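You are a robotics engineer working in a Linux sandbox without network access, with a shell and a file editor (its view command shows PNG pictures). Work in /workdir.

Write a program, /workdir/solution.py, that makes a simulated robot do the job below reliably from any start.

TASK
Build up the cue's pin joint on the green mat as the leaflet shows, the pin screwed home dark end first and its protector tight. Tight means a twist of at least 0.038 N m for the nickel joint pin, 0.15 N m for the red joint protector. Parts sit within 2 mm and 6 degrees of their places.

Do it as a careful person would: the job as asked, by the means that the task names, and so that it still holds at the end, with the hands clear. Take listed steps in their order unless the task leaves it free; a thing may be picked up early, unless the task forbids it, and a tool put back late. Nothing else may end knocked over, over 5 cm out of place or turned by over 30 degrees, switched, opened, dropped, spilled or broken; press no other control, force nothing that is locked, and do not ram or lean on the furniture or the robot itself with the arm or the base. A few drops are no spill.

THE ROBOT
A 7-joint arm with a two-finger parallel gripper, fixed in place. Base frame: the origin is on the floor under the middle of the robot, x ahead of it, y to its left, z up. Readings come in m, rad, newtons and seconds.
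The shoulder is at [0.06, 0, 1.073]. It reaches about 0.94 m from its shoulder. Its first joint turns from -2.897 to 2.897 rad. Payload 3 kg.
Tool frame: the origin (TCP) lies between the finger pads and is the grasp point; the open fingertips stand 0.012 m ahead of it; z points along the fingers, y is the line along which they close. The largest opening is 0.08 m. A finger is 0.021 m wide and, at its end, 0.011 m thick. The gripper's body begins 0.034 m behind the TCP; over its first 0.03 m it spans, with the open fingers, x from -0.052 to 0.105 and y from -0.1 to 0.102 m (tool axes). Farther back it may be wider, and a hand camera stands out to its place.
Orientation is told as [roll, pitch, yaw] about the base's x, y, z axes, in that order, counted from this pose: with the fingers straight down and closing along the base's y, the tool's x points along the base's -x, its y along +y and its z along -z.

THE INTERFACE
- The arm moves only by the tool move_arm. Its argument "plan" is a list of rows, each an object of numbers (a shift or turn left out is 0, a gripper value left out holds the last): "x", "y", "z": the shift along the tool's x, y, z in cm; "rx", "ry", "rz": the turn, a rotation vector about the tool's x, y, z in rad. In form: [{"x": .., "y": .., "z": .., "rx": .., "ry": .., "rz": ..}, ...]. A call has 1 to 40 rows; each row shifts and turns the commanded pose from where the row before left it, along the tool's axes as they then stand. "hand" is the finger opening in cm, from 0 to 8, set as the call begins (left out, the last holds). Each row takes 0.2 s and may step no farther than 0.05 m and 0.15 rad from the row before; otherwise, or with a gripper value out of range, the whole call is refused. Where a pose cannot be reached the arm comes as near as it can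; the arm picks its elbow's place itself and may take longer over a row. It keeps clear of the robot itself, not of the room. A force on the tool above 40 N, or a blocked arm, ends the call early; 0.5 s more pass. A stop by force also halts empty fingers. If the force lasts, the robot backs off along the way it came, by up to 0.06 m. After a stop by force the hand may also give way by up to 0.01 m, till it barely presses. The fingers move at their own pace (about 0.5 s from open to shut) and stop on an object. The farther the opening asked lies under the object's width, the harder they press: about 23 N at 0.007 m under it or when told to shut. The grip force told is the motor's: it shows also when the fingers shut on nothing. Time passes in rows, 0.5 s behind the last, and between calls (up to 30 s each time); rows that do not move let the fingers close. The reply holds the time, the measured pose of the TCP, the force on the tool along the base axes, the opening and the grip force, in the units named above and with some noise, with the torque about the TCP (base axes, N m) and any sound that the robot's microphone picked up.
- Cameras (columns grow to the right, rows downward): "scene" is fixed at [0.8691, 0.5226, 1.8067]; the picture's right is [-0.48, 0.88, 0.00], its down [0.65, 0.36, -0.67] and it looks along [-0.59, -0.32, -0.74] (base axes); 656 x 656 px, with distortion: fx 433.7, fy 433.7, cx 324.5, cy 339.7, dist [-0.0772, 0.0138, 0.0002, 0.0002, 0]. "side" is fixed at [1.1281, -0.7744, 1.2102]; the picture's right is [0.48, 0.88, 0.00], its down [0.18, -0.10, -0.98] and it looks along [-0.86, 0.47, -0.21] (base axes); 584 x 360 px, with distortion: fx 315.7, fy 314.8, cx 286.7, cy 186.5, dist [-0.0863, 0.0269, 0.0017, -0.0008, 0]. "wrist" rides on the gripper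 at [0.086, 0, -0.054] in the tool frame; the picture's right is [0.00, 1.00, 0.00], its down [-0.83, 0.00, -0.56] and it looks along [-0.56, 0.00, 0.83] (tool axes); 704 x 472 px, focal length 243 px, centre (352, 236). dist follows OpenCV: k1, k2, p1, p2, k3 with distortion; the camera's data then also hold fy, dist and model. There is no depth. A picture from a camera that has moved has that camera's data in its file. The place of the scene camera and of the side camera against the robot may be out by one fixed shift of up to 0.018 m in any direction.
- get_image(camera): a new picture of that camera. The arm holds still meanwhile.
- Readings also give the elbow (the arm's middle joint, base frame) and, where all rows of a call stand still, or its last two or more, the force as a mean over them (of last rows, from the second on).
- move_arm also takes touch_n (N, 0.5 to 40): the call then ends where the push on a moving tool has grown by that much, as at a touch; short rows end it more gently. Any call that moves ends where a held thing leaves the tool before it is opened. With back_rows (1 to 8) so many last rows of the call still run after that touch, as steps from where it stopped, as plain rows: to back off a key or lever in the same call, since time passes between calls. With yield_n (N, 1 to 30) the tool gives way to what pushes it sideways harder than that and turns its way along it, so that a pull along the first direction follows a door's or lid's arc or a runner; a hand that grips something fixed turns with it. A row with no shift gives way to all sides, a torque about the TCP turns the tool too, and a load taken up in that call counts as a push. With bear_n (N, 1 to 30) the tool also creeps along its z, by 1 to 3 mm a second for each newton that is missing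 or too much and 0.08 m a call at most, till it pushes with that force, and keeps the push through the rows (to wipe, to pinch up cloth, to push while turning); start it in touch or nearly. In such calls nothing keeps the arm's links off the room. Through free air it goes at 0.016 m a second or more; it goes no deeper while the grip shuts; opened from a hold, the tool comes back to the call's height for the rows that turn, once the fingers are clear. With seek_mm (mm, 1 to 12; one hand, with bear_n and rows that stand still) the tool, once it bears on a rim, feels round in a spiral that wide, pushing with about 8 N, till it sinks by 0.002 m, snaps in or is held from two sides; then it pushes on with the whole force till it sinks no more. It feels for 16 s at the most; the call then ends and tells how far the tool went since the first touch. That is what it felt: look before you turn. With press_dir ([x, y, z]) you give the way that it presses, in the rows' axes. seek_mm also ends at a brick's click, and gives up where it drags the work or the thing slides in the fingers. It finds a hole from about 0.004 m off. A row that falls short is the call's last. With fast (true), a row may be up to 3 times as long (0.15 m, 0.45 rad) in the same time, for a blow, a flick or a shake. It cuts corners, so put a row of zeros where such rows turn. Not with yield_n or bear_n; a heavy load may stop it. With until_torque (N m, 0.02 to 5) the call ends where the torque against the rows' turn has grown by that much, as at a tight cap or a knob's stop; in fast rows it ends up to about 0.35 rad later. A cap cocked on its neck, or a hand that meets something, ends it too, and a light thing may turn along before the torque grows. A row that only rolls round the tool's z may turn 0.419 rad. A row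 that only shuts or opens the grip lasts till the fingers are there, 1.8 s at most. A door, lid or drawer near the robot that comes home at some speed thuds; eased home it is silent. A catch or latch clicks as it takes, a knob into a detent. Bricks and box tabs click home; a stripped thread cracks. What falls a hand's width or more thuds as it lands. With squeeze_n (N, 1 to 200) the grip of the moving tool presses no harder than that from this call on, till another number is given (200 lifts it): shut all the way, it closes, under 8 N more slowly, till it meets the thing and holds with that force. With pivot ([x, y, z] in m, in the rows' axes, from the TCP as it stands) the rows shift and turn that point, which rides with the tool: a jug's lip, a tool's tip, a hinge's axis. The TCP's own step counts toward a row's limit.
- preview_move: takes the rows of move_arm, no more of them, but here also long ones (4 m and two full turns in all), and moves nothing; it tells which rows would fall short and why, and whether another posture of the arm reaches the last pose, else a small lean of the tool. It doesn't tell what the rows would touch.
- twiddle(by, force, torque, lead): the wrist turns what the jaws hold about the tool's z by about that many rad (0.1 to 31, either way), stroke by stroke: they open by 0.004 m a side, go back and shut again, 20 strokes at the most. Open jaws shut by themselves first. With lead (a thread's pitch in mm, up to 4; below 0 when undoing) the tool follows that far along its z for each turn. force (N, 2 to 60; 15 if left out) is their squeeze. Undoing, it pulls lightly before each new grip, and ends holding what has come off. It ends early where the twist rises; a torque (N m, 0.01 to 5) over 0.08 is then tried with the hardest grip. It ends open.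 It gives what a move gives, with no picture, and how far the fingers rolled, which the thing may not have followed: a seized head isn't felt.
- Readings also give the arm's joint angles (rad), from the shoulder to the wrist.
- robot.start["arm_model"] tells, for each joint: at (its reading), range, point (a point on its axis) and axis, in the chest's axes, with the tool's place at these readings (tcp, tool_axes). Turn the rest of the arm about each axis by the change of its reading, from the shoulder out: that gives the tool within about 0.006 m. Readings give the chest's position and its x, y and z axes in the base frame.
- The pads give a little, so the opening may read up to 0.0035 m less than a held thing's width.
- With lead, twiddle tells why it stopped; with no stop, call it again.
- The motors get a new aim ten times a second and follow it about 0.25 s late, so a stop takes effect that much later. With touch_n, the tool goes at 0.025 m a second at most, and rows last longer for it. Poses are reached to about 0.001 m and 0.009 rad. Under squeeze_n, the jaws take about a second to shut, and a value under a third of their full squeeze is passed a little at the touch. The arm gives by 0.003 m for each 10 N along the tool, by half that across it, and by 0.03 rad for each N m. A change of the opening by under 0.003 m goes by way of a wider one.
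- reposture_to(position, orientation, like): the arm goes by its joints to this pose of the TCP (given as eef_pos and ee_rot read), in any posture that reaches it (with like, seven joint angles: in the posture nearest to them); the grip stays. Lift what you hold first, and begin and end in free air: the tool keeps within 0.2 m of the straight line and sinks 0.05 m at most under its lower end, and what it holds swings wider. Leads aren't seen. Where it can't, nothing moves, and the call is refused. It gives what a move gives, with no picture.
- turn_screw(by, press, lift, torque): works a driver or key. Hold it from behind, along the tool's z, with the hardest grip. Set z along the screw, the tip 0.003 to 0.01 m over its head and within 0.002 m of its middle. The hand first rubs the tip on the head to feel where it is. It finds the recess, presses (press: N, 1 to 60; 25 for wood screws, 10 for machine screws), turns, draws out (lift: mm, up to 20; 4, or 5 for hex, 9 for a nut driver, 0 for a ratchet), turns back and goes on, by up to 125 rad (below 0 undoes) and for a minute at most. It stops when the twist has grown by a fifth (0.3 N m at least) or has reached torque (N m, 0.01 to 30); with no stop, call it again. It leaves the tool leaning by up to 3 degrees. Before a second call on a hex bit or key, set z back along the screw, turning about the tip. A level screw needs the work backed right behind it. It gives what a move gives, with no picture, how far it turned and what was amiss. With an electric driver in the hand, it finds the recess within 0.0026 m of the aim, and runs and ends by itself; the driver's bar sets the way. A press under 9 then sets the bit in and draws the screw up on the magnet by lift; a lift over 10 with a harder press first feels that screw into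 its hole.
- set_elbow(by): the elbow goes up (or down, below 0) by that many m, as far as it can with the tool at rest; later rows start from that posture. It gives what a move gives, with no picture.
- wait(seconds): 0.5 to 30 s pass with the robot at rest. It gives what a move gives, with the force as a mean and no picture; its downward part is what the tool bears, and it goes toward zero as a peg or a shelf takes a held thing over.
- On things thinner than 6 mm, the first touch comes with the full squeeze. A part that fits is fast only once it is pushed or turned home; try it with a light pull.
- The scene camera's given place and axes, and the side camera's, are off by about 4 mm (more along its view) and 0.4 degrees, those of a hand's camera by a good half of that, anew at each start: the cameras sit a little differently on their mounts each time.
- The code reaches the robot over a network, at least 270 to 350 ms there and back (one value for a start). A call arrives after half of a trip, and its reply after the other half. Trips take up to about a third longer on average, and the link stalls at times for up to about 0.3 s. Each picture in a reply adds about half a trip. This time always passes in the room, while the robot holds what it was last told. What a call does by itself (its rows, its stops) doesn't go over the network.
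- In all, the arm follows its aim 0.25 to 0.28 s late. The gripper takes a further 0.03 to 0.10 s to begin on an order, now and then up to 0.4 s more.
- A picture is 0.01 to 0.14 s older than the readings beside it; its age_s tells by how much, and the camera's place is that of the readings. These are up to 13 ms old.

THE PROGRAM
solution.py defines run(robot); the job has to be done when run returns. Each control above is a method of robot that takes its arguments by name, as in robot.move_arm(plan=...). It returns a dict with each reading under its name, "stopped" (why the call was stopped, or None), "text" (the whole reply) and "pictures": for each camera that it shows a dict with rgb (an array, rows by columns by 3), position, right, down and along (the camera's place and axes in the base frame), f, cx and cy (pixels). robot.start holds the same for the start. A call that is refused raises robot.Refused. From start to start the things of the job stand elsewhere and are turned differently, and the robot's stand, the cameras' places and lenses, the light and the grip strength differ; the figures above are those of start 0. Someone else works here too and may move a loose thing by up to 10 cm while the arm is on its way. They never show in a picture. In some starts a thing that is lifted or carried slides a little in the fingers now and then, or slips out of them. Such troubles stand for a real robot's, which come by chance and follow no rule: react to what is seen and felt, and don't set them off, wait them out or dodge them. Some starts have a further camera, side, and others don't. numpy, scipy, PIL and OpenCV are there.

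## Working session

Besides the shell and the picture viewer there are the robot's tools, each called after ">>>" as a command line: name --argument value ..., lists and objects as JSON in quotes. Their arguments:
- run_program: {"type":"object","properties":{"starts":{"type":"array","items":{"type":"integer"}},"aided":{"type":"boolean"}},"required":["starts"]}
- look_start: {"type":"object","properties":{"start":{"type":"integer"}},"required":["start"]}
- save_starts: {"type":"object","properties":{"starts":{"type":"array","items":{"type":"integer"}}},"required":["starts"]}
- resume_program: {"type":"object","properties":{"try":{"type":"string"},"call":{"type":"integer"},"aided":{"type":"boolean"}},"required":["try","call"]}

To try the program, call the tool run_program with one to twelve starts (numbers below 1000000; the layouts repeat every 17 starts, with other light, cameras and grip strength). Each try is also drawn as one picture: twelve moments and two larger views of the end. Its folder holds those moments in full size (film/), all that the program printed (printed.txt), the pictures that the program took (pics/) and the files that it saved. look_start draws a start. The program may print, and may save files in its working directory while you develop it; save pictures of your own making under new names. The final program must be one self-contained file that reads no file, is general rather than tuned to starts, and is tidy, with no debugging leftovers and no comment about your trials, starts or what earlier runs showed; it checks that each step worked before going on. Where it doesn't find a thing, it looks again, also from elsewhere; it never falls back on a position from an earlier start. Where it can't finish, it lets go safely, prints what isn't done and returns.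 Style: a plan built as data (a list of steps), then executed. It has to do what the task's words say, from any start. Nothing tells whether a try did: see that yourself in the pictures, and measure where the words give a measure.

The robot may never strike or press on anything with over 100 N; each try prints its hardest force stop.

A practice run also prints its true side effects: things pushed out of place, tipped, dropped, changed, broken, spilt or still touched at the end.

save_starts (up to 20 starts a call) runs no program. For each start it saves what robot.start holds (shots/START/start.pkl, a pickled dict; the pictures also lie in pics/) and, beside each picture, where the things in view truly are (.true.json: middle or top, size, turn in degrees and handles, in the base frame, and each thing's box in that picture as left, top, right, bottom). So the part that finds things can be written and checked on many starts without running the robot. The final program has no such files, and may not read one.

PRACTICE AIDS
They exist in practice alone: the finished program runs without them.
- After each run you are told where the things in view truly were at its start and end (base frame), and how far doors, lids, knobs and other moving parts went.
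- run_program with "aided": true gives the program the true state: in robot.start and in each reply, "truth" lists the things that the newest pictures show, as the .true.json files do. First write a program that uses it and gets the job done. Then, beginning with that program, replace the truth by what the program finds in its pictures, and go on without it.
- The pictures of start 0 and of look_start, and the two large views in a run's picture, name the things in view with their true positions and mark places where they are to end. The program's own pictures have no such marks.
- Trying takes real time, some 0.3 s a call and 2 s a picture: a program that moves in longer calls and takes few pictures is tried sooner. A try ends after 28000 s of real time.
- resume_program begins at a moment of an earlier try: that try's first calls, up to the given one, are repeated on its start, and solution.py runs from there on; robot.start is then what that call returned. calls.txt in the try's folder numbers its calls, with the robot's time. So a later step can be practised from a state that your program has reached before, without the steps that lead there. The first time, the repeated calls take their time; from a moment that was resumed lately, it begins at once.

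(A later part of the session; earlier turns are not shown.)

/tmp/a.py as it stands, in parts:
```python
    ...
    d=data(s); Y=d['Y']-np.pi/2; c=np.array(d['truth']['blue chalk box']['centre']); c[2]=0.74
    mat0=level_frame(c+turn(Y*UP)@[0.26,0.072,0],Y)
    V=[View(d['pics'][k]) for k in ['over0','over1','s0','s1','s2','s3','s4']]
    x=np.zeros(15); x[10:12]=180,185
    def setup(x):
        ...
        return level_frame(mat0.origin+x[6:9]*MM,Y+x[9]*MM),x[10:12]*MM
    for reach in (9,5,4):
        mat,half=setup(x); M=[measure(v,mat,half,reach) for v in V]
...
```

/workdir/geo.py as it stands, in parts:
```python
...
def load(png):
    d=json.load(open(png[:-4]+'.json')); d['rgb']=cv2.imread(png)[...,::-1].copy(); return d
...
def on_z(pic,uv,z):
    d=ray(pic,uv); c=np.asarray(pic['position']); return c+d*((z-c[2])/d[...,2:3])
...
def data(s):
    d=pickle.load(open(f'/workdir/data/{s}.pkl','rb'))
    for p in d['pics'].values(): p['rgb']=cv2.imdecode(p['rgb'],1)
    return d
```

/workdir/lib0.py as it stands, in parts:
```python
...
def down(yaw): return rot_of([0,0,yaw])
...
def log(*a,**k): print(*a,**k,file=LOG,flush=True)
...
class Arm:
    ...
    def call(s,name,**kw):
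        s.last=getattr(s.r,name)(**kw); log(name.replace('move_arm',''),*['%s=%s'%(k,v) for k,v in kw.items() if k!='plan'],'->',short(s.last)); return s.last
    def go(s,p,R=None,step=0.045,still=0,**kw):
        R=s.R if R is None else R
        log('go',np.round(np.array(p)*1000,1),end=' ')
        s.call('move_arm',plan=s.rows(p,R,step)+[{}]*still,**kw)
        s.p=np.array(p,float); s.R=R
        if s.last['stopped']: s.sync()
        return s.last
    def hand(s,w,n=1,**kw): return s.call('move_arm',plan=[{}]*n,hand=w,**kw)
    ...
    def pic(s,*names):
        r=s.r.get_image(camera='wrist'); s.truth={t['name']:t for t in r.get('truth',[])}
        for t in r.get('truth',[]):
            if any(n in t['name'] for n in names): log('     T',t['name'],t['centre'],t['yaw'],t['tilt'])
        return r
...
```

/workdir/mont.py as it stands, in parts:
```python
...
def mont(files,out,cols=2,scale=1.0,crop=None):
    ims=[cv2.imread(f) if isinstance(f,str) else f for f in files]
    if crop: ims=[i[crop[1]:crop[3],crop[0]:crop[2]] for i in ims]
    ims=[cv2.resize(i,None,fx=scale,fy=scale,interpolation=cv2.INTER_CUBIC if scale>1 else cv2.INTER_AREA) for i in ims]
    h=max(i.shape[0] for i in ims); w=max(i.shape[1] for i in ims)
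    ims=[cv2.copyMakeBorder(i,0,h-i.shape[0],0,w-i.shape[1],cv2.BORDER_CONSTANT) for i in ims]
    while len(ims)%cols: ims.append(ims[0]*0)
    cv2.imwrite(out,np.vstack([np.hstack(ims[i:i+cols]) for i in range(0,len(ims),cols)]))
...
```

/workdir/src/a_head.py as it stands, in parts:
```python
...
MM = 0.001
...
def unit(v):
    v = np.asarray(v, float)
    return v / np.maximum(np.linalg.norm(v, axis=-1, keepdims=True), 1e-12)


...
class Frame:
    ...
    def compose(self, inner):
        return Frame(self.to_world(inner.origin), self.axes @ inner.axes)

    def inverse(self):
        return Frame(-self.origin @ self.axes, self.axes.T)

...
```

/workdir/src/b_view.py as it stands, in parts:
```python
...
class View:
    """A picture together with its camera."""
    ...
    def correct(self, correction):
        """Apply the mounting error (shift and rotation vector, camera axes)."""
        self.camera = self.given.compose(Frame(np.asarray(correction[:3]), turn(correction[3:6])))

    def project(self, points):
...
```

```bash
cd /workdir && python -c "
from geo import *; from mont import mont
d=data(0)
mont([d['pics'][k]['rgb'][...,::-1] for k in ['over0','s0','s1','s2','stub0','stub1']],'v/m.png',2,1.0)
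print({k:(v if k!='rgb' else 0) for k,v in d['pics']['s1'].items()})
print(d['truth'])
"
```

```text
{'position': array([0.3359, 0.3852, 0.9891]), 'right': array([-1.0e+00, -2.2e-03, -9.0e-04]), 'down': array([-0.0023,  0.8253,  0.5647]), 'along': array([-5.000e-04,  5.647e-01, -8.253e-01]), 'f': 242.9, 'cx': 352.0, 'cy': 236.0, 'age_s': 0.082, 'rgb': 0}
{'black joint ring': {'name': 'black joint ring', 'centre': [0.177, 0.398, 0.742], 'size': [0.023, 0.023, 0.004], 'yaw': -114.0, 'tilt': 0, 'foot_top_z': [0.74, 0.744]}, 'purple stitch ring': {'name': 'purple stitch ring', 'centre': [0.395, 0.512, 0.743], 'size': [0.023, 0.023, 0.006], 'yaw': 178.0, 'tilt': 0, 'foot_top_z': [0.74, 0.746]}, 'brass joint ring': {'name': 'brass joint ring', 'centre': [0.119, 0.538, 0.742], 'size': [0.023, 0.023, 0.004], 'yaw': 170.0, 'tilt': 0, 'foot_top_z': [0.74, 0.744]}, 'cream joint collar': {'name': 'cream joint collar', 'centre': [0.259, 0.496, 0.753], 'size': [0.023, 0.023, 0.016], 'yaw': 34.0, 'tilt': 31, 'foot_top_z': [0.738, 0.768]}, 'nickel joint pin': {'name': 'nickel joint pin', 'centre': [0.371, 0.453, 0.788], 'size': [0.009, 0.009, 0.076], 'yaw': 0.0, 'tilt': 0, 'foot_top_z': [0.75, 0.826]}, 'red joint protector': {'name': 'red joint protector', 'centre': [0.391, 0.389, 0.751], 'size': [0.022, 0.022, 0.048], 'yaw': -180.0, 'tilt': 90, 'foot_top_z': [0.738, 0.764]}, 'joint parts board': {'name': 'joint parts board', 'centre': [0.29, 0.453, 0.755], 'size': [0.324, 0.064, 0.03], 'yaw': 0.0, 'tilt': 0, 'foot_top_z': [0.74, 0.77]}, 'blue chalk box': {'name': 'blue chalk box', 'centre': [0.04, 0.478, 0.751], 'size': [0.052, 0.027, 0.023], 'yaw': 8.0, 'tilt': 0, 'foot_top_z': [0.74, 0.763]}, 'green tip tin': {'name': 'green tip tin', 'centre': [0.04, 0.573, 0.748], 'size': [0.048,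 0.048, 0.017], 'yaw': -6.0, 'tilt': 0, 'foot_top_z': [0.74, 0.757]}, 'white mailer right inner wall': {'name': 'white mailer right inner wall', 'centre': [-0.062, 0.5, 0.741], 'handles': [[-0.039, 0.5, 0.741]], 'moves': 'turns', 'axis': [0.0, -1.0, 0.0], 'pivot': [-0.092, 0.5, 0.741], 'now': 0.0, 'shut_open': [90.0, 0.0]}, 'white mailer right wall top': {'name': 'white mailer right wall top', 'centre': [-0.095, 0.5, 0.741], 'moves': 'turns', 'axis': [0.0, -1.0, 0.0], 'pivot': [-0.097, 0.5, 0.741], 'now': 0.0, 'shut_open': [90.0, 0.0]}, 'screw-in bumper': {'name': 'screw-in bumper', 'centre': [0.61, 0.583, 0.875], 'size': [0.026, 0.026, 0.052], 'yaw': 0.0, 'tilt': 0, 'foot_top_z': [0.849, 0.9]}, 'cream butt cap': {'name': 'cream butt cap', 'centre': [0.61, 0.583, 0.872], 'size': [0.031, 0.031, 0.025], 'yaw': 0.0, 'tilt': 0, 'foot_top_z': [0.86, 0.885]}, 'red trim ring': {'name': 'red trim ring', 'centre': [0.61, 0.583, 0.858], 'size': [0.031, 0.031, 0.004], 'yaw': 0.0, 'tilt': 0, 'foot_top_z': [0.856, 0.86]}, 'black stitch ring': {'name': 'black stitch ring', 'centre': [0.61, 0.583, 0.853], 'size': [0.031, 0.031, 0.006], 'yaw': 0.0, 'tilt': 0, 'foot_top_z': [0.85, 0.856]}, 'cracked sleeve': {'name': 'cracked sleeve', 'centre': [0.61, 0.583, 0.818], 'size': [0.031, 0.031, 0.064], 'yaw': 0.0, 'tilt': 0, 'foot_top_z': [0.786, 0.85]}, 'pin joint leaflet': {'name': 'pin joint leaflet', 'centre': [0.247, 0.857, 0.873], 'size': [0.42, 0.193, 0.265], 'yaw': 7.0, 'tilt': 0, 'foot_top_z': [0.74, 1.005]}, 'sleeve': {'name': 'sleeve', 'centre': [0.715, 0.458, 0.772], 'size': [0.031, 0.031, 0.064], 'yaw': 0.0, 'tilt': 0, 'foot_top_z': [0.74, 0.804]}, 'white mailer right outer wall': {'name': 'white mailer right outer wall', 'centre': [-0.128, 0.5, 0.741], 'moves': 'turns', 'axis': [0.0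, -1.0, 0.0], 'pivot': [-0.159, 0.5, 0.741], 'now': -0.0, 'shut_open': [90.0, 0.0]}, 'white mailer right front ear': {'name': 'white mailer right front ear', 'centre': [-0.138, 0.417, 0.741], 'handles': [[-0.12, 0.421, 0.741]], 'moves': 'turns', 'axis': [0.0, -1.0, 0.0], 'pivot': [-0.162, 0.415, 0.741], 'now': -0.0, 'shut_open': [90.0, 0.0]}, 'white mailer right back ear': {'name': 'white mailer right back ear', 'centre': [-0.138, 0.583, 0.741], 'handles': [[-0.12, 0.579, 0.741]], 'moves': 'turns', 'axis': [0.0, -1.0, 0.0], 'pivot': [-0.161, 0.585, 0.741], 'now': 0.0, 'shut_open': [90.0, 0.0]}, 'white mailer right lid wing': {'name': 'white mailer right lid wing', 'centre': [-0.144, 0.669, 0.741], 'handles': [[-0.121, 0.679, 0.741]], 'moves': 'turns', 'axis': [0.0, -1.0, 0.0], 'pivot': [-0.167, 0.667, 0.741], 'now': 0.0, 'shut_open': [90.0, 0.0]}, 'white mailer front wall': {'name': 'white mailer front wall', 'centre': [-0.245, 0.416, 0.741], 'moves': 'turns', 'axis': [-1.0, 0.0, 0.0], 'pivot': [-0.245, 0.447, 0.741], 'now': 0.0, 'shut_open': [90.0, 0.0]}, 'scrap tray': {'name': 'scrap tray', 'centre': [0.75, 0.613, 0.754], 'size': [0.1, 0.12, 0.028], 'yaw': 0.0, 'tilt': 0, 'foot_top_z': [0.74, 0.768]}, 'handle leaflet': {'name': 'handle leaflet', 'centre': [0.705, 0.867, 0.873], 'size': [0.42, 0.193, 0.265], 'yaw': 0.0, 'tilt': 0, 'foot_top_z': [0.74, 1.005]}}
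```

View /workdir/v/m.png

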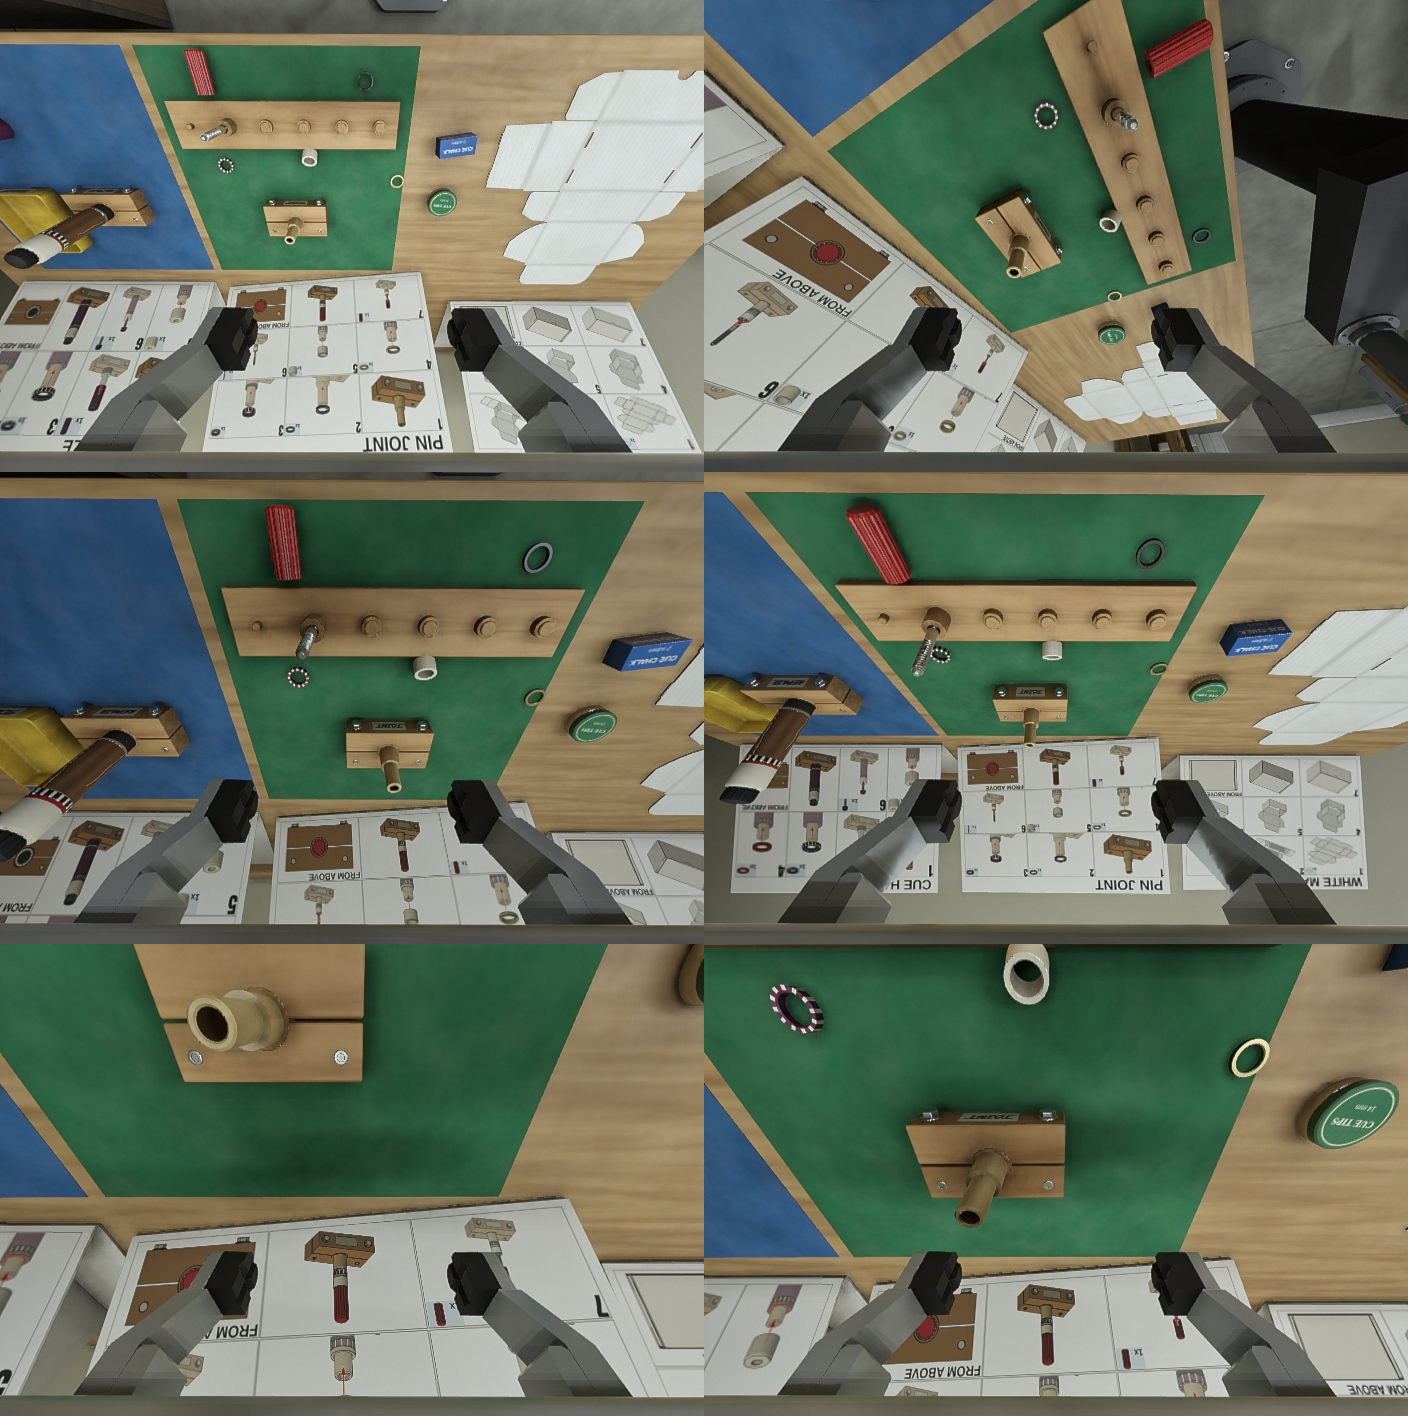

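```bash
cd /workdir && sed -e 's/\[0.26,0.072,0\]/[0.25,0.072,0]/' -e 's/x\[10:12\]=180,185/x[10:12]=182,190/' -e 's/for reach in (9,5,4)/for reach in (14,8,5,4)/' /tmp/a.py > /tmp/b.py && python /tmp/b.py
```

```text
0 [ -1.6    1.25  -0.5    0.04   3.92   0.22   0.76   0.79  -0.6    0.51 184.96 193.05  -0.8 ] med [0.24 0.77 0.26 0.25 0.13 0.21 0.19] 1293
1 [  -2.38   -0.75    0.72    3.38    3.11    3.41    0.4  1988.36   -0.86    0.29  182.87 2179.74   -0.65] med [0.36 0.34 0.08 0.19 0.26 0.15 0.11] 1010
2 [ -1.61   1.06  -1.49  -3.07   6.13  -5.14   0.2   -0.68  -2.11   6.17 184.05 192.17  -1.18] med [0.23 1.49 0.4  0.21 0.21 0.23 0.48] 1106
3 [ -2.2    4.67  -3.68  -5.52   6.84  -5.11   0.65   1.11   6.63   3.74 181.52 188.99  -0.52] med [0.23 0.12 0.18 1.23 0.92 0.29 0.16] 963
4 [  0.09   1.9   -3.83   1.16  -1.37   5.2   -1.37   0.17   1.11  -5.12 181.81 189.65  -0.47] med [0.52 0.15 0.18 0.2  0.16 0.12 0.13] 1004
5 [  0.17  -0.17  -1.44  -0.16   8.     1.45  -0.43  -0.34  -1.45   1.12 185.63 193.97  -1.72] med [0.17 0.48 0.21 0.2  0.25 0.18 0.15] 1252
6 [  1.32  -2.03  -2.4   -2.13   0.12  -3.82  -0.18  -1.29  -0.86  -0.23 183.9  191.79  -0.53] med [0.24 0.2  0.2  0.44 0.18 0.39 0.22] 1127
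7 [ -0.67  -0.71  -3.17   1.57   1.03   2.35  -0.05  -1.84  -0.72  -2.15 184.66 192.14  -1.47] med [0.26 0.2  0.27 0.26 0.13 0.18 0.36] 1213
8 [  1.38  -0.28  -0.43  -3.69   0.17  -9.17  -0.61   0.5   -1.01   5.61 181.09 188.14   0.98] med [0.33 0.19 0.14 0.33 0.19 0.16 0.2 ] 1323
9 [ -4.24   0.81  -2.25   2.49   1.9    1.85  -0.36  -0.09   0.92   4.77 179.8  187.61   0.04] med [0.3  0.47 0.13 0.16 0.3  0.39 0.16] 952
10 [  0.25  -1.03   5.71  -6.25   1.19   2.22   1.25  -8.73  -1.13   4.   181.61 179.38  -0.14] med [0.16 0.16 0.17 0.19 0.2  0.24 0.13] 1087
11 [  0.62  -0.7    2.15   4.17  -2.09  -0.49  -1.29   0.93  -0.42   0.67 182.23 190.73  -0.95] med [0.15 0.25 0.16 0.26 0.13 0.13 0.16] 1040
12 [  4.65   2.52  -3.48  -3.22  -7.73   7.83  -0.11  -0.21   0.43 -11.45 183.57 191.48  -1.1 ] med [0.43 0.2  0.16 0.24 0.74 0.16 0.24] 1152
13 [ -0.92  -0.51  -2.62  -0.18   3.     1.04  -0.85   1.26  -2.33   0.26 183.4  191.34  -0.04] med [0.63 0.35 0.53 0.42 0.12 0.14 0.31] 1294
14 [ -0.34   0.16   0.88  -1.15   5.28   3.01   0.37   0.08   0.71  -1.85 183.06 190.75  -0.32] med [0.25 0.22 0.31 0.17 0.2  0.51 0.35] 1257
15 [  1.95  -0.3    3.48  -2.63  -0.87   1.09  -0.3    0.01  -1.74  -2.29 181.21 189.42  -0.04] med [0.17 0.37 0.21 0.31 0.18 0.15 0.18] 1239
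16 [ -0.53   0.03  -0.38   2.75   1.43  -2.    -0.6    0.67   0.63   1.93 182.72 190.51  -0.95] med [0.12 0.16 0.67 0.19 0.15 0.24 0.35] 976
```

```bash
cd /workdir && cat > /tmp/c.py <<'EOF'
import sys; sys.path.insert(0,'/workdir')
from geo import data
exec(open('src/a_head.py').read()); PIXEL_OFFSET=0; exec(open('src/b_view.py').read())
np.set_printoptions(precision=2,suppress=True,linewidth=200)
sift=cv2.SIFT_create(3000,contrastThreshold=0.02,enable_precise_upscale=True)
def feats(v):
    g=cv2.cvtColor(v.data['rgb'],cv2.COLOR_RGB2GRAY); m=np.zeros_like(g); m[:295]=255; m[:440,270:430]=255
    k,d=sift.detectAndCompute(g,m); d=np.sqrt(d/d.sum(1,keepdims=True))
    return np.array([p.pt for p in k]),d
def rays(cam,uv,f,c,k1=0):
    x=(uv-c)/f; x=x*(1+k1*(x**2).sum(1,keepdims=True))
    return unit(np.c_[x,np.ones(len(x))])@cam.axes.T
def epi(c1,c2,r1,r2):
    b=unit(c2.origin-c1.origin); n1=np.cross(b,r1); n2=np.cross(b,r2)
    return np.sum(n1*r2,1)/np.sqrt((n1**2).sum(1)+(n2**2).sum(1))*243
for s in map(int,sys.argv[1:]):
    d=data(s); names=list(d['pics']); V=[View(d['pics'][k]) for k in names]; F=[feats(v) for v in V]
    f0=V[0].data['f']; c0=np.array([V[0].data['cx'],V[0].data['cy']]); pairs=[]
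    for i in range(len(V)):
        for j in range(i):
            if np.linalg.norm(V[i].given.origin-V[j].given.origin)<0.04: continue
            S=F[i][1]@F[j][1].T; o=np.argsort(-S,1)[:,:2]; a=np.arange(len(S)); dd=np.sqrt(np.maximum(2-2*S[a[:,None],o],0))
            ok=(dd[:,0]<0.75*dd[:,1]); p=F[i][0][ok]; q=F[j][0][o[ok,0]]
            e=epi(V[i].given,V[j].given,rays(V[i].given,p,f0,c0),rays(V[j].given,q,f0,c0)); ok=np.abs(e)<4
            if ok.sum()>10: pairs.append((i,j,p[ok][:150],q[ok][:150]))
    print(s,'pairs',len(pairs),sum(len(p[2]) for p in pairs),f0,c0)
    for mode in range(3):
        n=10+(6*len(V) if mode==2 else 0)
        def res(x):
            C=[]
            for k,v in enumerate(V):
                c=x[:6]+(x[10+6*k:16+6*k] if mode==2 else 0); v.correct(c*MM); C.append(v.camera)
            r=[epi(C[i],C[j],rays(C[i],p,f0+x[6],c0+x[7:9],x[9]/100),rays(C[j],q,f0+x[6],c0+x[7:9],x[9]/100)) for i,j,p,q in pairs]
            return np.concatenate(r+[x[:6]*0.03,x[6:10]*(100 if mode==0 else 0.01),x[10:]*0.1])
        r=least_squares(res,np.zeros(n),loss='soft_l1',f_scale=0.2,max_nfev=15); x=r.x
        print(' mode',mode,'med',np.median(np.abs(r.fun)).round(3),x[:10])
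    print(x[10:].reshape(-1,6).std(0)); 
    if len(sys.argv)==2:
        for nm,row in zip(names,x[10:].reshape(-1,6)): print(nm,row)
EOF
time python /tmp/c.py 0; python /tmp/c.py 2 12
```

```text
0 pairs 124 3350 242.9 [352. 236.]
 mode 0 med 0.466 [-0.38  1.05  2.46 -2.59  2.73 -1.13 -0.   -0.   -0.    0.  ]
 mode 1 med 0.442 [-0.69  0.92  2.72  0.46 -0.84 -1.05 -0.68 -1.24 -0.9  -0.01]
 mode 2 med 0.232 [  0.4    2.    -2.13 -10.47  -3.2   -2.73   4.73  -1.07   1.57  -0.36]
[1.27 0.69 1.01 3.1  2.35 1.38]
over0 [-0.12 -1.03 -1.68  1.98 -1.09  0.82]
over1 [ 2.7   0.88 -3.11  4.21  1.03 -0.02]
s0 [ 0.53 -0.86  0.31 -1.5  -0.77 -1.25]
s1 [-0.12 -0.13 -0.51  0.18  3.23 -0.02]
s2 [-0.86 -0.35 -0.55 -1.69  1.37 -0.75]
s3 [-2.12  1.2  -0.77  2.74 -1.35 -0.17]
s4 [-0.17 -0.28 -0.83 -2.12 -3.45  1.79]
stub0 [ 0.92  0.23  1.28  7.47 -4.26  2.55]
stub1 [ 0.1   0.12 -0.24  1.85  1.33 -3.19]
black0 [ 0.57  0.33  0.72 -2.41 -2.77  1.39]
black1 [-1.45 -1.24  0.75 -3.76  0.99  0.93]
purple0 [-0.41 -0.13 -0.42  1.17  4.54 -0.37]
purple1 [ 2.63 -0.22 -0.3  -0.37 -1.67 -0.83]
brass0 [-2.5   0.42  0.86  1.87 -0.88  1.06]
brass1 [-0.39  1.14 -0.05  4.27 -1.88  1.98]
cream0 [-0.38  0.74  0.36  3.88 -0.02  0.45]
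cream1 [-0.53 -0.22 -0.38 -0.72 -0.84 -1.33]
red0 [ 1.63 -0.08  0.21 -1.68 -0.53 -2.37]
red1 [ 0.32  1.02  1.14 -2.62  2.12 -0.96]
nickel0 [-0.47 -0.86  0.54 -4.54  4.28 -0.56]
nickel1 [ 0.85 -0.4   1.2  -3.92  2.71  0.18]
2 pairs 159 5989 242.9 [352. 236.]
 mode 0 med 0.452 [-0.13  0.13 -1.   -6.9   0.35 -1.03  0.   -0.   -0.    0.  ]
 mode 1 med 0.451 [-0.15  0.12 -1.18 -6.74  0.15 -1.05  0.21 -0.07 -0.06  0.03]
 mode 2 med 0.199 [-1.11  0.93 -1.33 -6.01  2.36 -1.42  3.12 -0.88  0.23 -0.15]
[0.75 1.07 0.84 2.64 1.95 0.97]
12 pairs 95 2171 242.9 [352. 236.]
 mode 0 med 0.565 [ 2.14  1.18 -2.38 -8.13 -1.91  4.75 -0.   -0.   -0.    0.  ]
 mode 1 med 0.555 [ 2.    0.65 -1.93 -1.24 -1.76  4.95 -0.77 -0.1  -2.04 -0.02]
 mode 2 med 0.237 [  0.78   0.36  -7.4  -20.48  -1.31  -0.54   5.77  -1.26   1.92  -0.32]
[1.04 0.93 1.57 3.81 3.17 1.98]
real	0m51.558s
user	0m53.017s
sys	0m1.382s
```

```bash
cd /workdir && cp solution.py dev_collect.py && cat lib0.py > solution.py && cat >> solution.py <<'EOF'
def run(robot):
    a=Arm(robot); out=[]; rng=np.random.default_rng(0)
    R=down(np.pi/2); P=np.array([0.29,0.52,0.88])
    a.go([a.p[0],a.p[1],1.08]); a.go(P+[0,0,0.1],R); a.go(P,R,still=2)
    def shot(tag):
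        p=a.pic()['pictures']['wrist']; out.append((tag,a.p.copy(),{k:v for k,v in a.last.items() if k!='pictures'},p))
    shot('first'); shot('again'); a.call('wait',seconds=2); shot('wait')
    for k in range(14):
        d=rng.normal(size=3)*(0.03 if k<7 else 0.002)
        a.go(P+d); a.go(P,still=0 if k%2 else 2); shot('back%d'%k)
        a.call('wait',seconds=1); shot('wait')
    pickle.dump(out,open('out.pkl','wb'))
EOF
```

```text
(no output)
```

>>> run_program --starts '[0]' --aided true

```text
start 0: the program ran to its end; ended at 86 s after 77 calls; force stops 0; side effects: none; picture: runs/011_start0/film.png
truly, at the start (base frame, m): black joint ring middle [0.177, 0.398, 0.742], turned -114.0 degrees; purple stitch ring middle [0.395, 0.512, 0.743], turned 178.0 degrees; brass joint ring middle [0.119, 0.538, 0.742], turned 170.0 degrees; cream joint collar middle [0.259, 0.496, 0.753], turned 34.0 degrees; nickel joint pin middle [0.371, 0.453, 0.788], turned 0.0 degrees; red joint protector middle [0.391, 0.389, 0.751], turned -180.0 degrees
truly, at the end (base frame, m): black joint ring middle [0.177, 0.398, 0.742], turned -114.0 degrees; purple stitch ring middle [0.395, 0.512, 0.743], turned 178.0 degrees; brass joint ring middle [0.119, 0.538, 0.742], turned 170.0 degrees; cream joint collar middle [0.259, 0.496, 0.753], turned 34.0 degrees; nickel joint pin middle [0.371, 0.453, 0.788], turned 0.0 degrees; red joint protector middle [0.391, 0.389, 0.751], turned -180.0 degrees; joint parts board middle [0.29, 0.453, 0.755], turned 0.0 degrees; blue chalk box middle [0.04, 0.478, 0.751], turned 8.0 degrees; green tip tin middle [0.04, 0.573, 0.748], turned -6.0 degrees; screw-in bumper middle [0.61, 0.583, 0.875],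 turned 0.0 degrees; cream butt cap middle [0.61, 0.583, 0.872], turned 0.0 degrees; cracked sleeve middle [0.61, 0.583, 0.818], turned 0.0 degrees; pin joint leaflet middle [0.247, 0.857, 0.873], turned 7.0 degrees; white mailer right inner wall middle [-0.062, 0.5, 0.741], turned to 0.0 degrees (shut 90.0, open 0.0); white mailer right outer wall middle [-0.128, 0.5, 0.741], turned to -0.0 degrees (shut 90.0, open 0.0); sleeve middle [0.715, 0.458, 0.772], turned 0.0 degrees
truly, parts that move: white mailer right inner wall turns from 90 (shut) to 0 (open) degrees: 0 at the start, 0 to 0 on the way, 0 at the end; white mailer right wall top turns from 90 (shut) to 0 (open) degrees: 0 at the start, 0 to 0 on the way, 0 at the end; white mailer right outer wall turns from 90 (shut) to 0 (open) degrees: -0 at the start, -0 to -0 on the way, -0 at the end; white mailer right back ear turns from 90 (shut) to 0 (open) degrees: 0 at the start, 0 to 0 on the way, 0 at the end; white mailer right front ear turns from 90 (shut) to 0 (open) degrees: -0 at the start, -0 to -0 on the way, -0 at the end
```

```bash
cd /workdir && cat > /tmp/d.py <<'EOF'
import sys,pickle; sys.path.insert(0,'/workdir')
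from geo import on_z
exec(open('src/a_head.py').read()); PIXEL_OFFSET=0; exec(open('src/b_view.py').read())
np.set_printoptions(precision=2,suppress=True,linewidth=200,formatter={'float':'{:5.2f}'.format})
out=pickle.load(open('runs/011_start0/out.pkl','rb'))
v0=View(out[0][3]); g=lambda p:cv2.cvtColor(p['rgb'],cv2.COLOR_RGB2GRAY)
m=np.zeros((472,704),np.uint8); m[8:295,8:-8]=255
p0=cv2.goodFeaturesToTrack(g(out[0][3]),300,0.01,8,mask=m)[:,0]
P=on_z(out[0][3],p0,0.745)
for tag,cmd,r,p in out:
    p1,st,_=cv2.calcOpticalFlowPyrLK(g(out[0][3]),g(p),p0,None,winSize=(21,21))
    v=View(p)
    def res(x):
        v0.correct(x*MM); return (v0.project(P)-p1).ravel()
    f=least_squares(res,np.zeros(6),loss='soft_l1',f_scale=0.1); x=f.x
    rel=v0.given.inverse().compose(v.given)
    print('%-7s'%tag,'tcp-cmd',(np.array(r['eef_pos'])-cmd)*1000,'img',x,'given',np.r_[rel.origin,Rotation.from_matrix(rel.axes).as_rotvec()]*1000,'%.2f'%np.median(np.abs(f.fun)))
EOF
python /tmp/d.py
```

```text
first   tcp-cmd [-1.50  0.20  0.40] img [-0.01  0.00 -0.00  0.01  0.00  0.04] given [ 0.00  0.00  0.00  0.00  0.00  0.00] 0.00
again   tcp-cmd [-1.50  0.20  0.40] img [-0.18 -0.17 -0.03 -1.18  0.15  0.03] given [-0.00  0.14 -0.03 -0.08 -0.00  0.00] 0.16
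wait    tcp-cmd [-1.40  0.20  0.50] img [-0.13 -0.07 -0.05 -0.73  0.13  0.05] given [-0.00  0.14 -0.03 -0.08 -0.00  0.00] 0.10
back0   tcp-cmd [ 0.60  1.10  1.50] img [-2.05  0.88 -0.97 -0.77  0.10 -0.09] given [-1.20  0.36 -0.72 -2.44  0.60  0.62] 0.17
wait    tcp-cmd [ 0.60  1.00  1.50] img [-2.03  0.90 -0.98 -0.76  0.09 -0.11] given [-1.20  0.36 -0.72 -2.30  0.60  0.62] 0.16
back1   tcp-cmd [ 1.90 -0.40  1.50] img [-2.54 -0.52 -0.30  0.09  0.04  0.23] given [-1.90  1.59  1.57 -0.08  1.21  0.42] 0.27
wait    tcp-cmd [ 1.90 -0.80  1.40] img [-2.62 -0.42 -0.48 -0.35 -0.16  0.15] given [-1.90  1.56  1.43 -0.44  1.12  0.34] 0.25
back2   tcp-cmd [-0.40  2.40  0.20] img [-0.67  0.04  1.69 -0.60  0.29  0.05] given [-1.60  0.58  2.34 -0.86  0.56  0.74] 0.13
wait    tcp-cmd [-0.30  2.30  0.10] img [-0.74 -0.34  1.77 -1.94  0.36 -0.01] given [-1.60  0.53  2.42 -0.80  0.52  0.66] 0.25
back3   tcp-cmd [ 1.00 -0.30 -0.30] img [-1.26 -2.18 -0.47 -0.12  0.20  0.78] given [ 0.10 -1.56  1.23 -0.50  0.62  0.36] 0.22
wait    tcp-cmd [ 0.50 -0.50 -0.50] img [-0.93 -2.24 -0.44 -1.34  0.18  0.18] given [ 0.30 -1.43  1.21 -0.86  0.61 -0.09] 0.27
back4   tcp-cmd [ 0.90  0.70 -1.60] img [-1.13 -0.37  1.22  0.43 -0.08 -0.24] given [-1.40 -0.48  3.19 -0.44  0.56 -0.14] 0.09
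wait    tcp-cmd [ 1.00  0.70 -1.60] img [-1.17 -0.57  1.29 -0.35  0.11 -0.14] given [-1.30 -0.48  3.19 -0.44  0.65 -0.12] 0.14
back5   tcp-cmd [ 0.90  0.20  0.20] img [-2.06 -1.14  0.33 -0.55  0.29  0.43] given [-1.00  0.48  1.78 -0.42  1.15 -0.46] 0.28
wait    tcp-cmd [ 0.60 -0.10 -0.10] img [-1.94 -1.07  0.30 -0.69  0.01  0.07] given [-0.90  0.40  1.72 -0.72  0.95 -0.68] 0.22
back6   tcp-cmd [ 2.30  1.70  1.50] img [-2.04  0.64  0.17 -0.07 -0.04 -0.05] given [-0.20  1.38  1.18 -2.16  0.69  0.32] 0.16
wait    tcp-cmd [ 2.30  1.70  1.40] img [-1.97  0.73  0.16  0.49 -0.14 -0.03] given [-0.20  1.32  1.26 -2.11  0.73  0.34] 0.13
back7   tcp-cmd [ 0.30  0.40  0.50] img [-1.45  0.37  0.25 -0.61 -0.01 -0.16] given [ 0.30  1.18  1.29 -2.11  0.72  0.22] 0.17
wait    tcp-cmd [ 0.40  0.40  0.60] img [-1.46  0.57  0.17  0.26  0.00 -0.14] given [ 0.30  1.18  1.29 -2.11  0.73  0.34] 0.12
back8   tcp-cmd [ 1.00  0.00 -1.00] img [-1.53  0.02  0.87 -0.24 -0.03 -0.05] given [-0.80  0.31  2.03  0.64  1.71  1.07] 0.13
wait    tcp-cmd [ 1.00  0.00 -1.10] img [-1.65 -0.27  1.00 -1.37  0.08 -0.04] given [-0.80  0.23  1.97  0.64  1.71  1.07] 0.41
back9   tcp-cmd [ 0.20  0.90 -0.20] img [-1.52 -0.04  0.91 -0.42 -0.04 -0.07] given [-0.80  0.23  1.97  0.64  1.71  1.07] 0.17
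wait    tcp-cmd [ 0.10  0.80 -0.30] img [-1.43  0.17  0.87  0.50 -0.12 -0.12] given [-0.80  0.23  1.97  0.64  1.73  0.98] 0.10
back10  tcp-cmd [ 0.60  1.00 -0.30] img [-2.06 -0.78  0.33 -0.08  0.00  0.09] given [-1.60  1.11  2.45 -0.58 -1.01 -0.05] 0.18
wait    tcp-cmd [ 0.60  1.00 -0.30] img [-2.01 -0.59  0.30  0.53 -0.08  0.06] given [-1.70  1.11  2.45 -0.66 -1.06 -0.05] 0.13
back11  tcp-cmd [ 0.00  0.30  0.00] img [-1.96 -0.56  0.29  0.76 -0.09  0.03] given [-1.60  1.11  2.45 -0.58 -1.01 -0.05] 0.14
wait    tcp-cmd [ 0.10  0.40  0.10] img [-2.13 -0.94  0.31 -0.88  0.04  0.07] given [-1.70  1.11  2.45 -0.66 -1.06 -0.05] 0.26
back12  tcp-cmd [ 0.30 -0.30  1.20] img [-2.10 -0.21 -0.34  0.06  0.06  0.07] given [-0.90  1.08  0.37 -1.08 -1.76 -0.31] 0.13
wait    tcp-cmd [ 0.20 -0.30  1.20] img [-2.12 -0.22 -0.32 -0.07  0.11  0.06] given [-0.90  1.08  0.37 -1.08 -1.76 -0.31] 0.14
back13  tcp-cmd [ 0.80  1.50 -0.30] img [-1.55  0.14  0.23 -0.49  0.24 -0.01] given [ 0.20  0.32  1.67 -1.22 -0.35 -0.75] 0.17
wait    tcp-cmd [ 0.90  1.30 -0.40] img [-1.65  0.01  0.21 -0.84  0.10 -0.02] given [ 0.10  0.32  1.67 -1.16 -0.47 -0.74] 0.21
```

```bash
cd /workdir
python - <<'EOF'
from geo import *
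import pickle
for s in range(17):
    d=pickle.load(open(f'data/{s}.pkl','rb')); T=d['truth']; Y=d['Y']-np.pi/2
    R=np.array([[np.cos(Y),-np.sin(Y),0],[np.sin(Y),np.cos(Y),0],[0,0,1]])
    S=np.array(T['blue chalk box']['centre'])+R@[0.25,0.125,0]; S[2]=0.74
    print(s,'stub',S[:2].round(3),' '.join('%s(%d,%d,%d)%s'%(n.split()[0],*np.round((np.array(T[n]['centre'])-S)@R*1000),'t%d'%T[n]['tilt'] if T[n]['tilt'] else '') for n in ['black joint ring','purple stitch ring','brass joint ring','cream joint collar','nickel joint pin','red joint protector','joint parts board']),round(T['joint parts board']['yaw']-np.degrees(Y)))
EOF
```

```text
0 stub [0.29  0.603] black(-113,-205,2) purple(105,-91,3) brass(-171,-65,2) cream(-31,-107,13)t31 nickel(81,-150,48) red(101,-214,11)t90 joint(0,-150,15) 0
1 stub [0.39  0.603] black(176,-146,2) purple(-107,-100,3) brass(119,-142,7)t28 cream(152,-210,18) nickel(112,-183,48) red(-172,-137,24) joint(32,-175,15) -6
2 stub [0.39  0.653] black(20,-100,2) purple(-158,-94,3) brass(-76,-197,2) cream(115,-211,8) nickel(81,-150,48) red(-87,-90,24) joint(0,-150,15) 0
3 stub [0.34  0.653] black(-167,-140,7)t27 purple(39,-224,3) brass(-51,-163,2) cream(-35,-148,10)t11 nickel(75,-104,48) red(148,-80,34) joint(-6,-102,15) -1
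4 stub [0.19  0.603] black(-131,-219,2) purple(-109,-76,9)t40 brass(7,-86,12) cream(98,-39,11)t90 nickel(139,-95,48) red(151,-210,24) joint(58,-93,15) -1
5 stub [0.39  0.653] black(-189,-120,2) purple(118,-99,3) brass(-97,-205,2) cream(-84,-69,8) nickel(68,-146,48) red(88,57,24) joint(-13,-144,15) -2
6 stub [0.667 0.328] black(-8,-84,2) purple(-155,-217,3) brass(190,-155,2) cream(-99,-72,8) nickel(43,-153,48) red(172,41,24) joint(-38,-153,15) 0
7 stub [0.34  0.603] black(53,-106,7)t28 purple(-76,-243,3) brass(-158,-240,2) cream(35,-208,8) nickel(46,-147,48) red(-167,60,24) joint(-35,-145,15) -1
8 stub [0.34  0.703] black(174,-228,2) purple(-56,-217,3) brass(169,-204,2) cream(93,-211,8) nickel(82,-137,48) red(116,22,24) joint(1,-133,15) -2
9 stub [0.29  0.753] black(-154,-243,2) purple(-58,-89,3) brass(-144,-88,2) cream(160,-86,8) nickel(101,-168,48) red(-32,-246,24) joint(20,-162,15) -4
10 stub [0.39  0.603] black(9,-95,2) purple(-144,-204,3) brass(145,-89,2) cream(48,-84,8) nickel(81,-150,48) red(-7,-221,24) joint(0,-150,15) 0
11 stub [0.24  0.753] black(-93,-232,2) purple(-74,-75,3) brass(-22,-205,2) cream(34,-71,8) nickel(81,-150,48) red(88,-29,24) joint(0,-150,15) 0
12 stub [0.39  0.653] black(78,-222,2) purple(-178,-224,3) brass(30,-81,2) cream(-50,-173,18) nickel(74,-145,48) red(128,-29,24) joint(-7,-144,15) -1
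13 stub [0.29  0.603] black(86,-225,2) purple(-180,-189,3) brass(-100,-138,12) cream(136,-226,8) nickel(81,-150,48) red(-7,-82,24) joint(0,-150,15) 0
14 stub [0.19  0.653] black(-152,-216,2) purple(130,-234,3) brass(51,-186,9)t45 cream(-168,-236,8) nickel(81,-150,48) red(169,-72,24) joint(0,-150,15) 0
15 stub [0.34  0.703] black(-6,-220,2) purple(-40,-105,8)t32 brass(-182,-126,2) cream(-111,-99,12)t31 nickel(73,-149,48) red(-111,24,24) joint(-8,-146,15) -2
16 stub [0.737 0.257] black(191,-199,2) purple(-111,-55,3) brass(-84,-228,2) cream(171,-71,8) nickel(44,-184,48) red(-132,0,24) joint(-36,-184,15) 0
```

```bash
cd /workdir && cat lib0.py > solution.py && cat >> solution.py <<'EOF'
def run(robot):
    a=Arm(robot); R=down(np.pi/2); S=np.array([0.39,0.603,0.822]); Z=np.array([0,0,1.])
    a.go([a.p[0],a.p[1],1.05]); a.go([0.39,0.5,1.0],R); a.pic(); T=dict(a.truth)
    for nm,h,seat in [('black joint ring',.004,.792),('purple stitch ring',.006,.796),('brass joint ring',.004,.802),('cream joint collar',.016,.806)]:
        P=np.array(T[nm]['centre']); log('=====',nm)
        a.go([P[0],P[1],0.90],R,hand=3.6); a.go([P[0],P[1],0.765],still=1); a.pic(nm)
        a.go([P[0],P[1],0.745],step=0.002,touch_n=2); z0=a.p[2]; a.go(a.p+Z*0.0005)
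        a.hand(0,3); a.go([P[0],P[1],0.90]); below=0.7527-0.74+0.0005
        a.go([S[0],S[1],0.90]); zt=S[2]+below
        a.go([S[0],S[1],zt+0.004],still=2); a.pic(nm)
        off=a.p-np.array(a.truth[nm]['centre']); off[2]=0
        for k,(dx,dy) in enumerate([(0,0),(1.2,0),(.6,1),(-.6,1),(-1.2,0),(-.6,-1),(.6,-1)]):
            Q=S+off+np.array([dx,dy,0])*0.001
            a.go([Q[0],Q[1],zt+0.003]); r=a.go([Q[0],Q[1],zt-0.005],step=0.002,touch_n=3)
            if not r['stopped'] or r['eef_pos'][2]<zt-0.003: break
            a.pic(nm)
        a.pic(nm)
        a.go([Q[0],Q[1],seat+below-0.003],step=0.003,touch_n=4); a.pic(nm)
        a.hand(3.6,3); a.go([Q[0],Q[1],0.90]); a.pic('ring','collar')
    nm='nickel joint pin'; P=np.array(T[nm]['centre']); log('=====',nm)
    a.go([P[0],P[1],0.90],R,hand=3.0); a.go([P[0],P[1],0.82],still=2); a.pic(nm); a.hand(0,3); a.pic(nm)
    a.go([P[0],P[1],0.85],step=0.01); a.pic(nm); a.go([P[0],P[1],0.92]); a.go([S[0],S[1],0.92]); a.go([S[0],S[1],0.897],still=2); a.pic(nm)
EOF
```

```text
(no output)
```

>>> run_program --starts '[10]' --aided true

```text
start 10: the program ran to its end; ended at 162 s after 123 calls; force stops 0; side effects: joint pin new is still touched; picture: runs/012_start10/film.png
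truly, at the start (base frame, m): black joint ring middle [0.399, 0.508, 0.742], turned 83.0 degrees; purple stitch ring middle [0.246, 0.399, 0.743], turned -17.0 degrees; brass joint ring middle [0.535, 0.514, 0.742], turned -35.0 degrees; cream joint collar middle [0.438, 0.519, 0.748], turned 102.0 degrees; nickel joint pin middle [0.471, 0.453, 0.788], turned 0.0 degrees; red joint protector middle [0.383, 0.382, 0.764], turned -133.0 degrees; joint parts board middle [0.39, 0.453, 0.755], turned 0.0 degrees; blue chalk box middle [0.14, 0.478, 0.751], turned 8.0 degrees; screw-in bumper middle [0.71, 0.583, 0.875], turned 0.0 degrees; cream butt cap middle [0.71, 0.583, 0.872], turned 0.0 degrees; black stitch ring middle [0.71, 0.583, 0.853], turned 0.0 degrees; green tip tin middle [0.14, 0.573, 0.748], turned -6.0 degrees; cracked sleeve middle [0.71, 0.583, 0.818], turned 0.0 degrees
truly, at the end (base frame, m): black joint ring middle [0.352, 0.532, 0.742], turned 83.0 degrees; purple stitch ring middle [0.39, 0.603, 0.795], turned -16.0 degrees; brass joint ring middle [0.39, 0.603, 0.8], turned -20.0 degrees; cream joint collar middle [0.39, 0.603, 0.81], turned 87.0 degrees; nickel joint pin middle [0.388, 0.602, 0.863], turned 0.0 degrees; red joint protector middle [0.383, 0.382, 0.764], turned -133.0 degrees; joint parts board middle [0.39, 0.453, 0.755], turned 0.0 degrees; pin joint leaflet middle [0.342, 0.814, 0.873], turned 2.0 degrees; green tip tin middle [0.14, 0.573, 0.748], turned -6.0 degrees; blue chalk box middle [0.14, 0.478, 0.751], turned 8.0 degrees; screw-in bumper middle [0.71, 0.583, 0.875], turned 0.0 degrees; cream butt cap middle [0.71, 0.583, 0.872], turned 0.0 degrees; black stitch ring middle [0.71, 0.583, 0.853], turned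 0.0 degrees; cracked sleeve middle [0.71, 0.583, 0.818], turned 0.0 degrees; white mailer right inner wall middle [0.038, 0.5, 0.741], turned to 0.0 degrees (shut 90.0, open 0.0); white mailer right wall top middle [0.005, 0.5, 0.741], turned to 0.0 degrees (shut 90.0, open 0.0)
truly, parts that move: white mailer right inner wall turns from 90 (shut) to 0 (open) degrees: 0 at the start, 0 to 0 on the way, 0 at the end; white mailer right wall top turns from 90 (shut) to 0 (open) degrees: 0 at the start, 0 to 0 on the way, 0 at the end; white mailer right front ear turns from 90 (shut) to 0 (open) degrees: -0 at the start, -0 to -0 on the way, -0 at the end; white mailer right outer wall turns from 90 (shut) to 0 (open) degrees: -0 at the start, -0 to -0 on the way, -0 at the end; white mailer right back ear turns from 90 (shut) to 0 (open) degrees: 0 at the start, 0 to 0 on the way, 0 at the end; white mailer front wall turns from 90 (shut) to 0 (open) degrees: 0 at the start, 0 to 0 on the way, 0 at the end; white mailer right lid wing turns from 90 (shut) to 0 (open) degrees: 0 at the start, 0 to 0 on the way, 0 at the end
```

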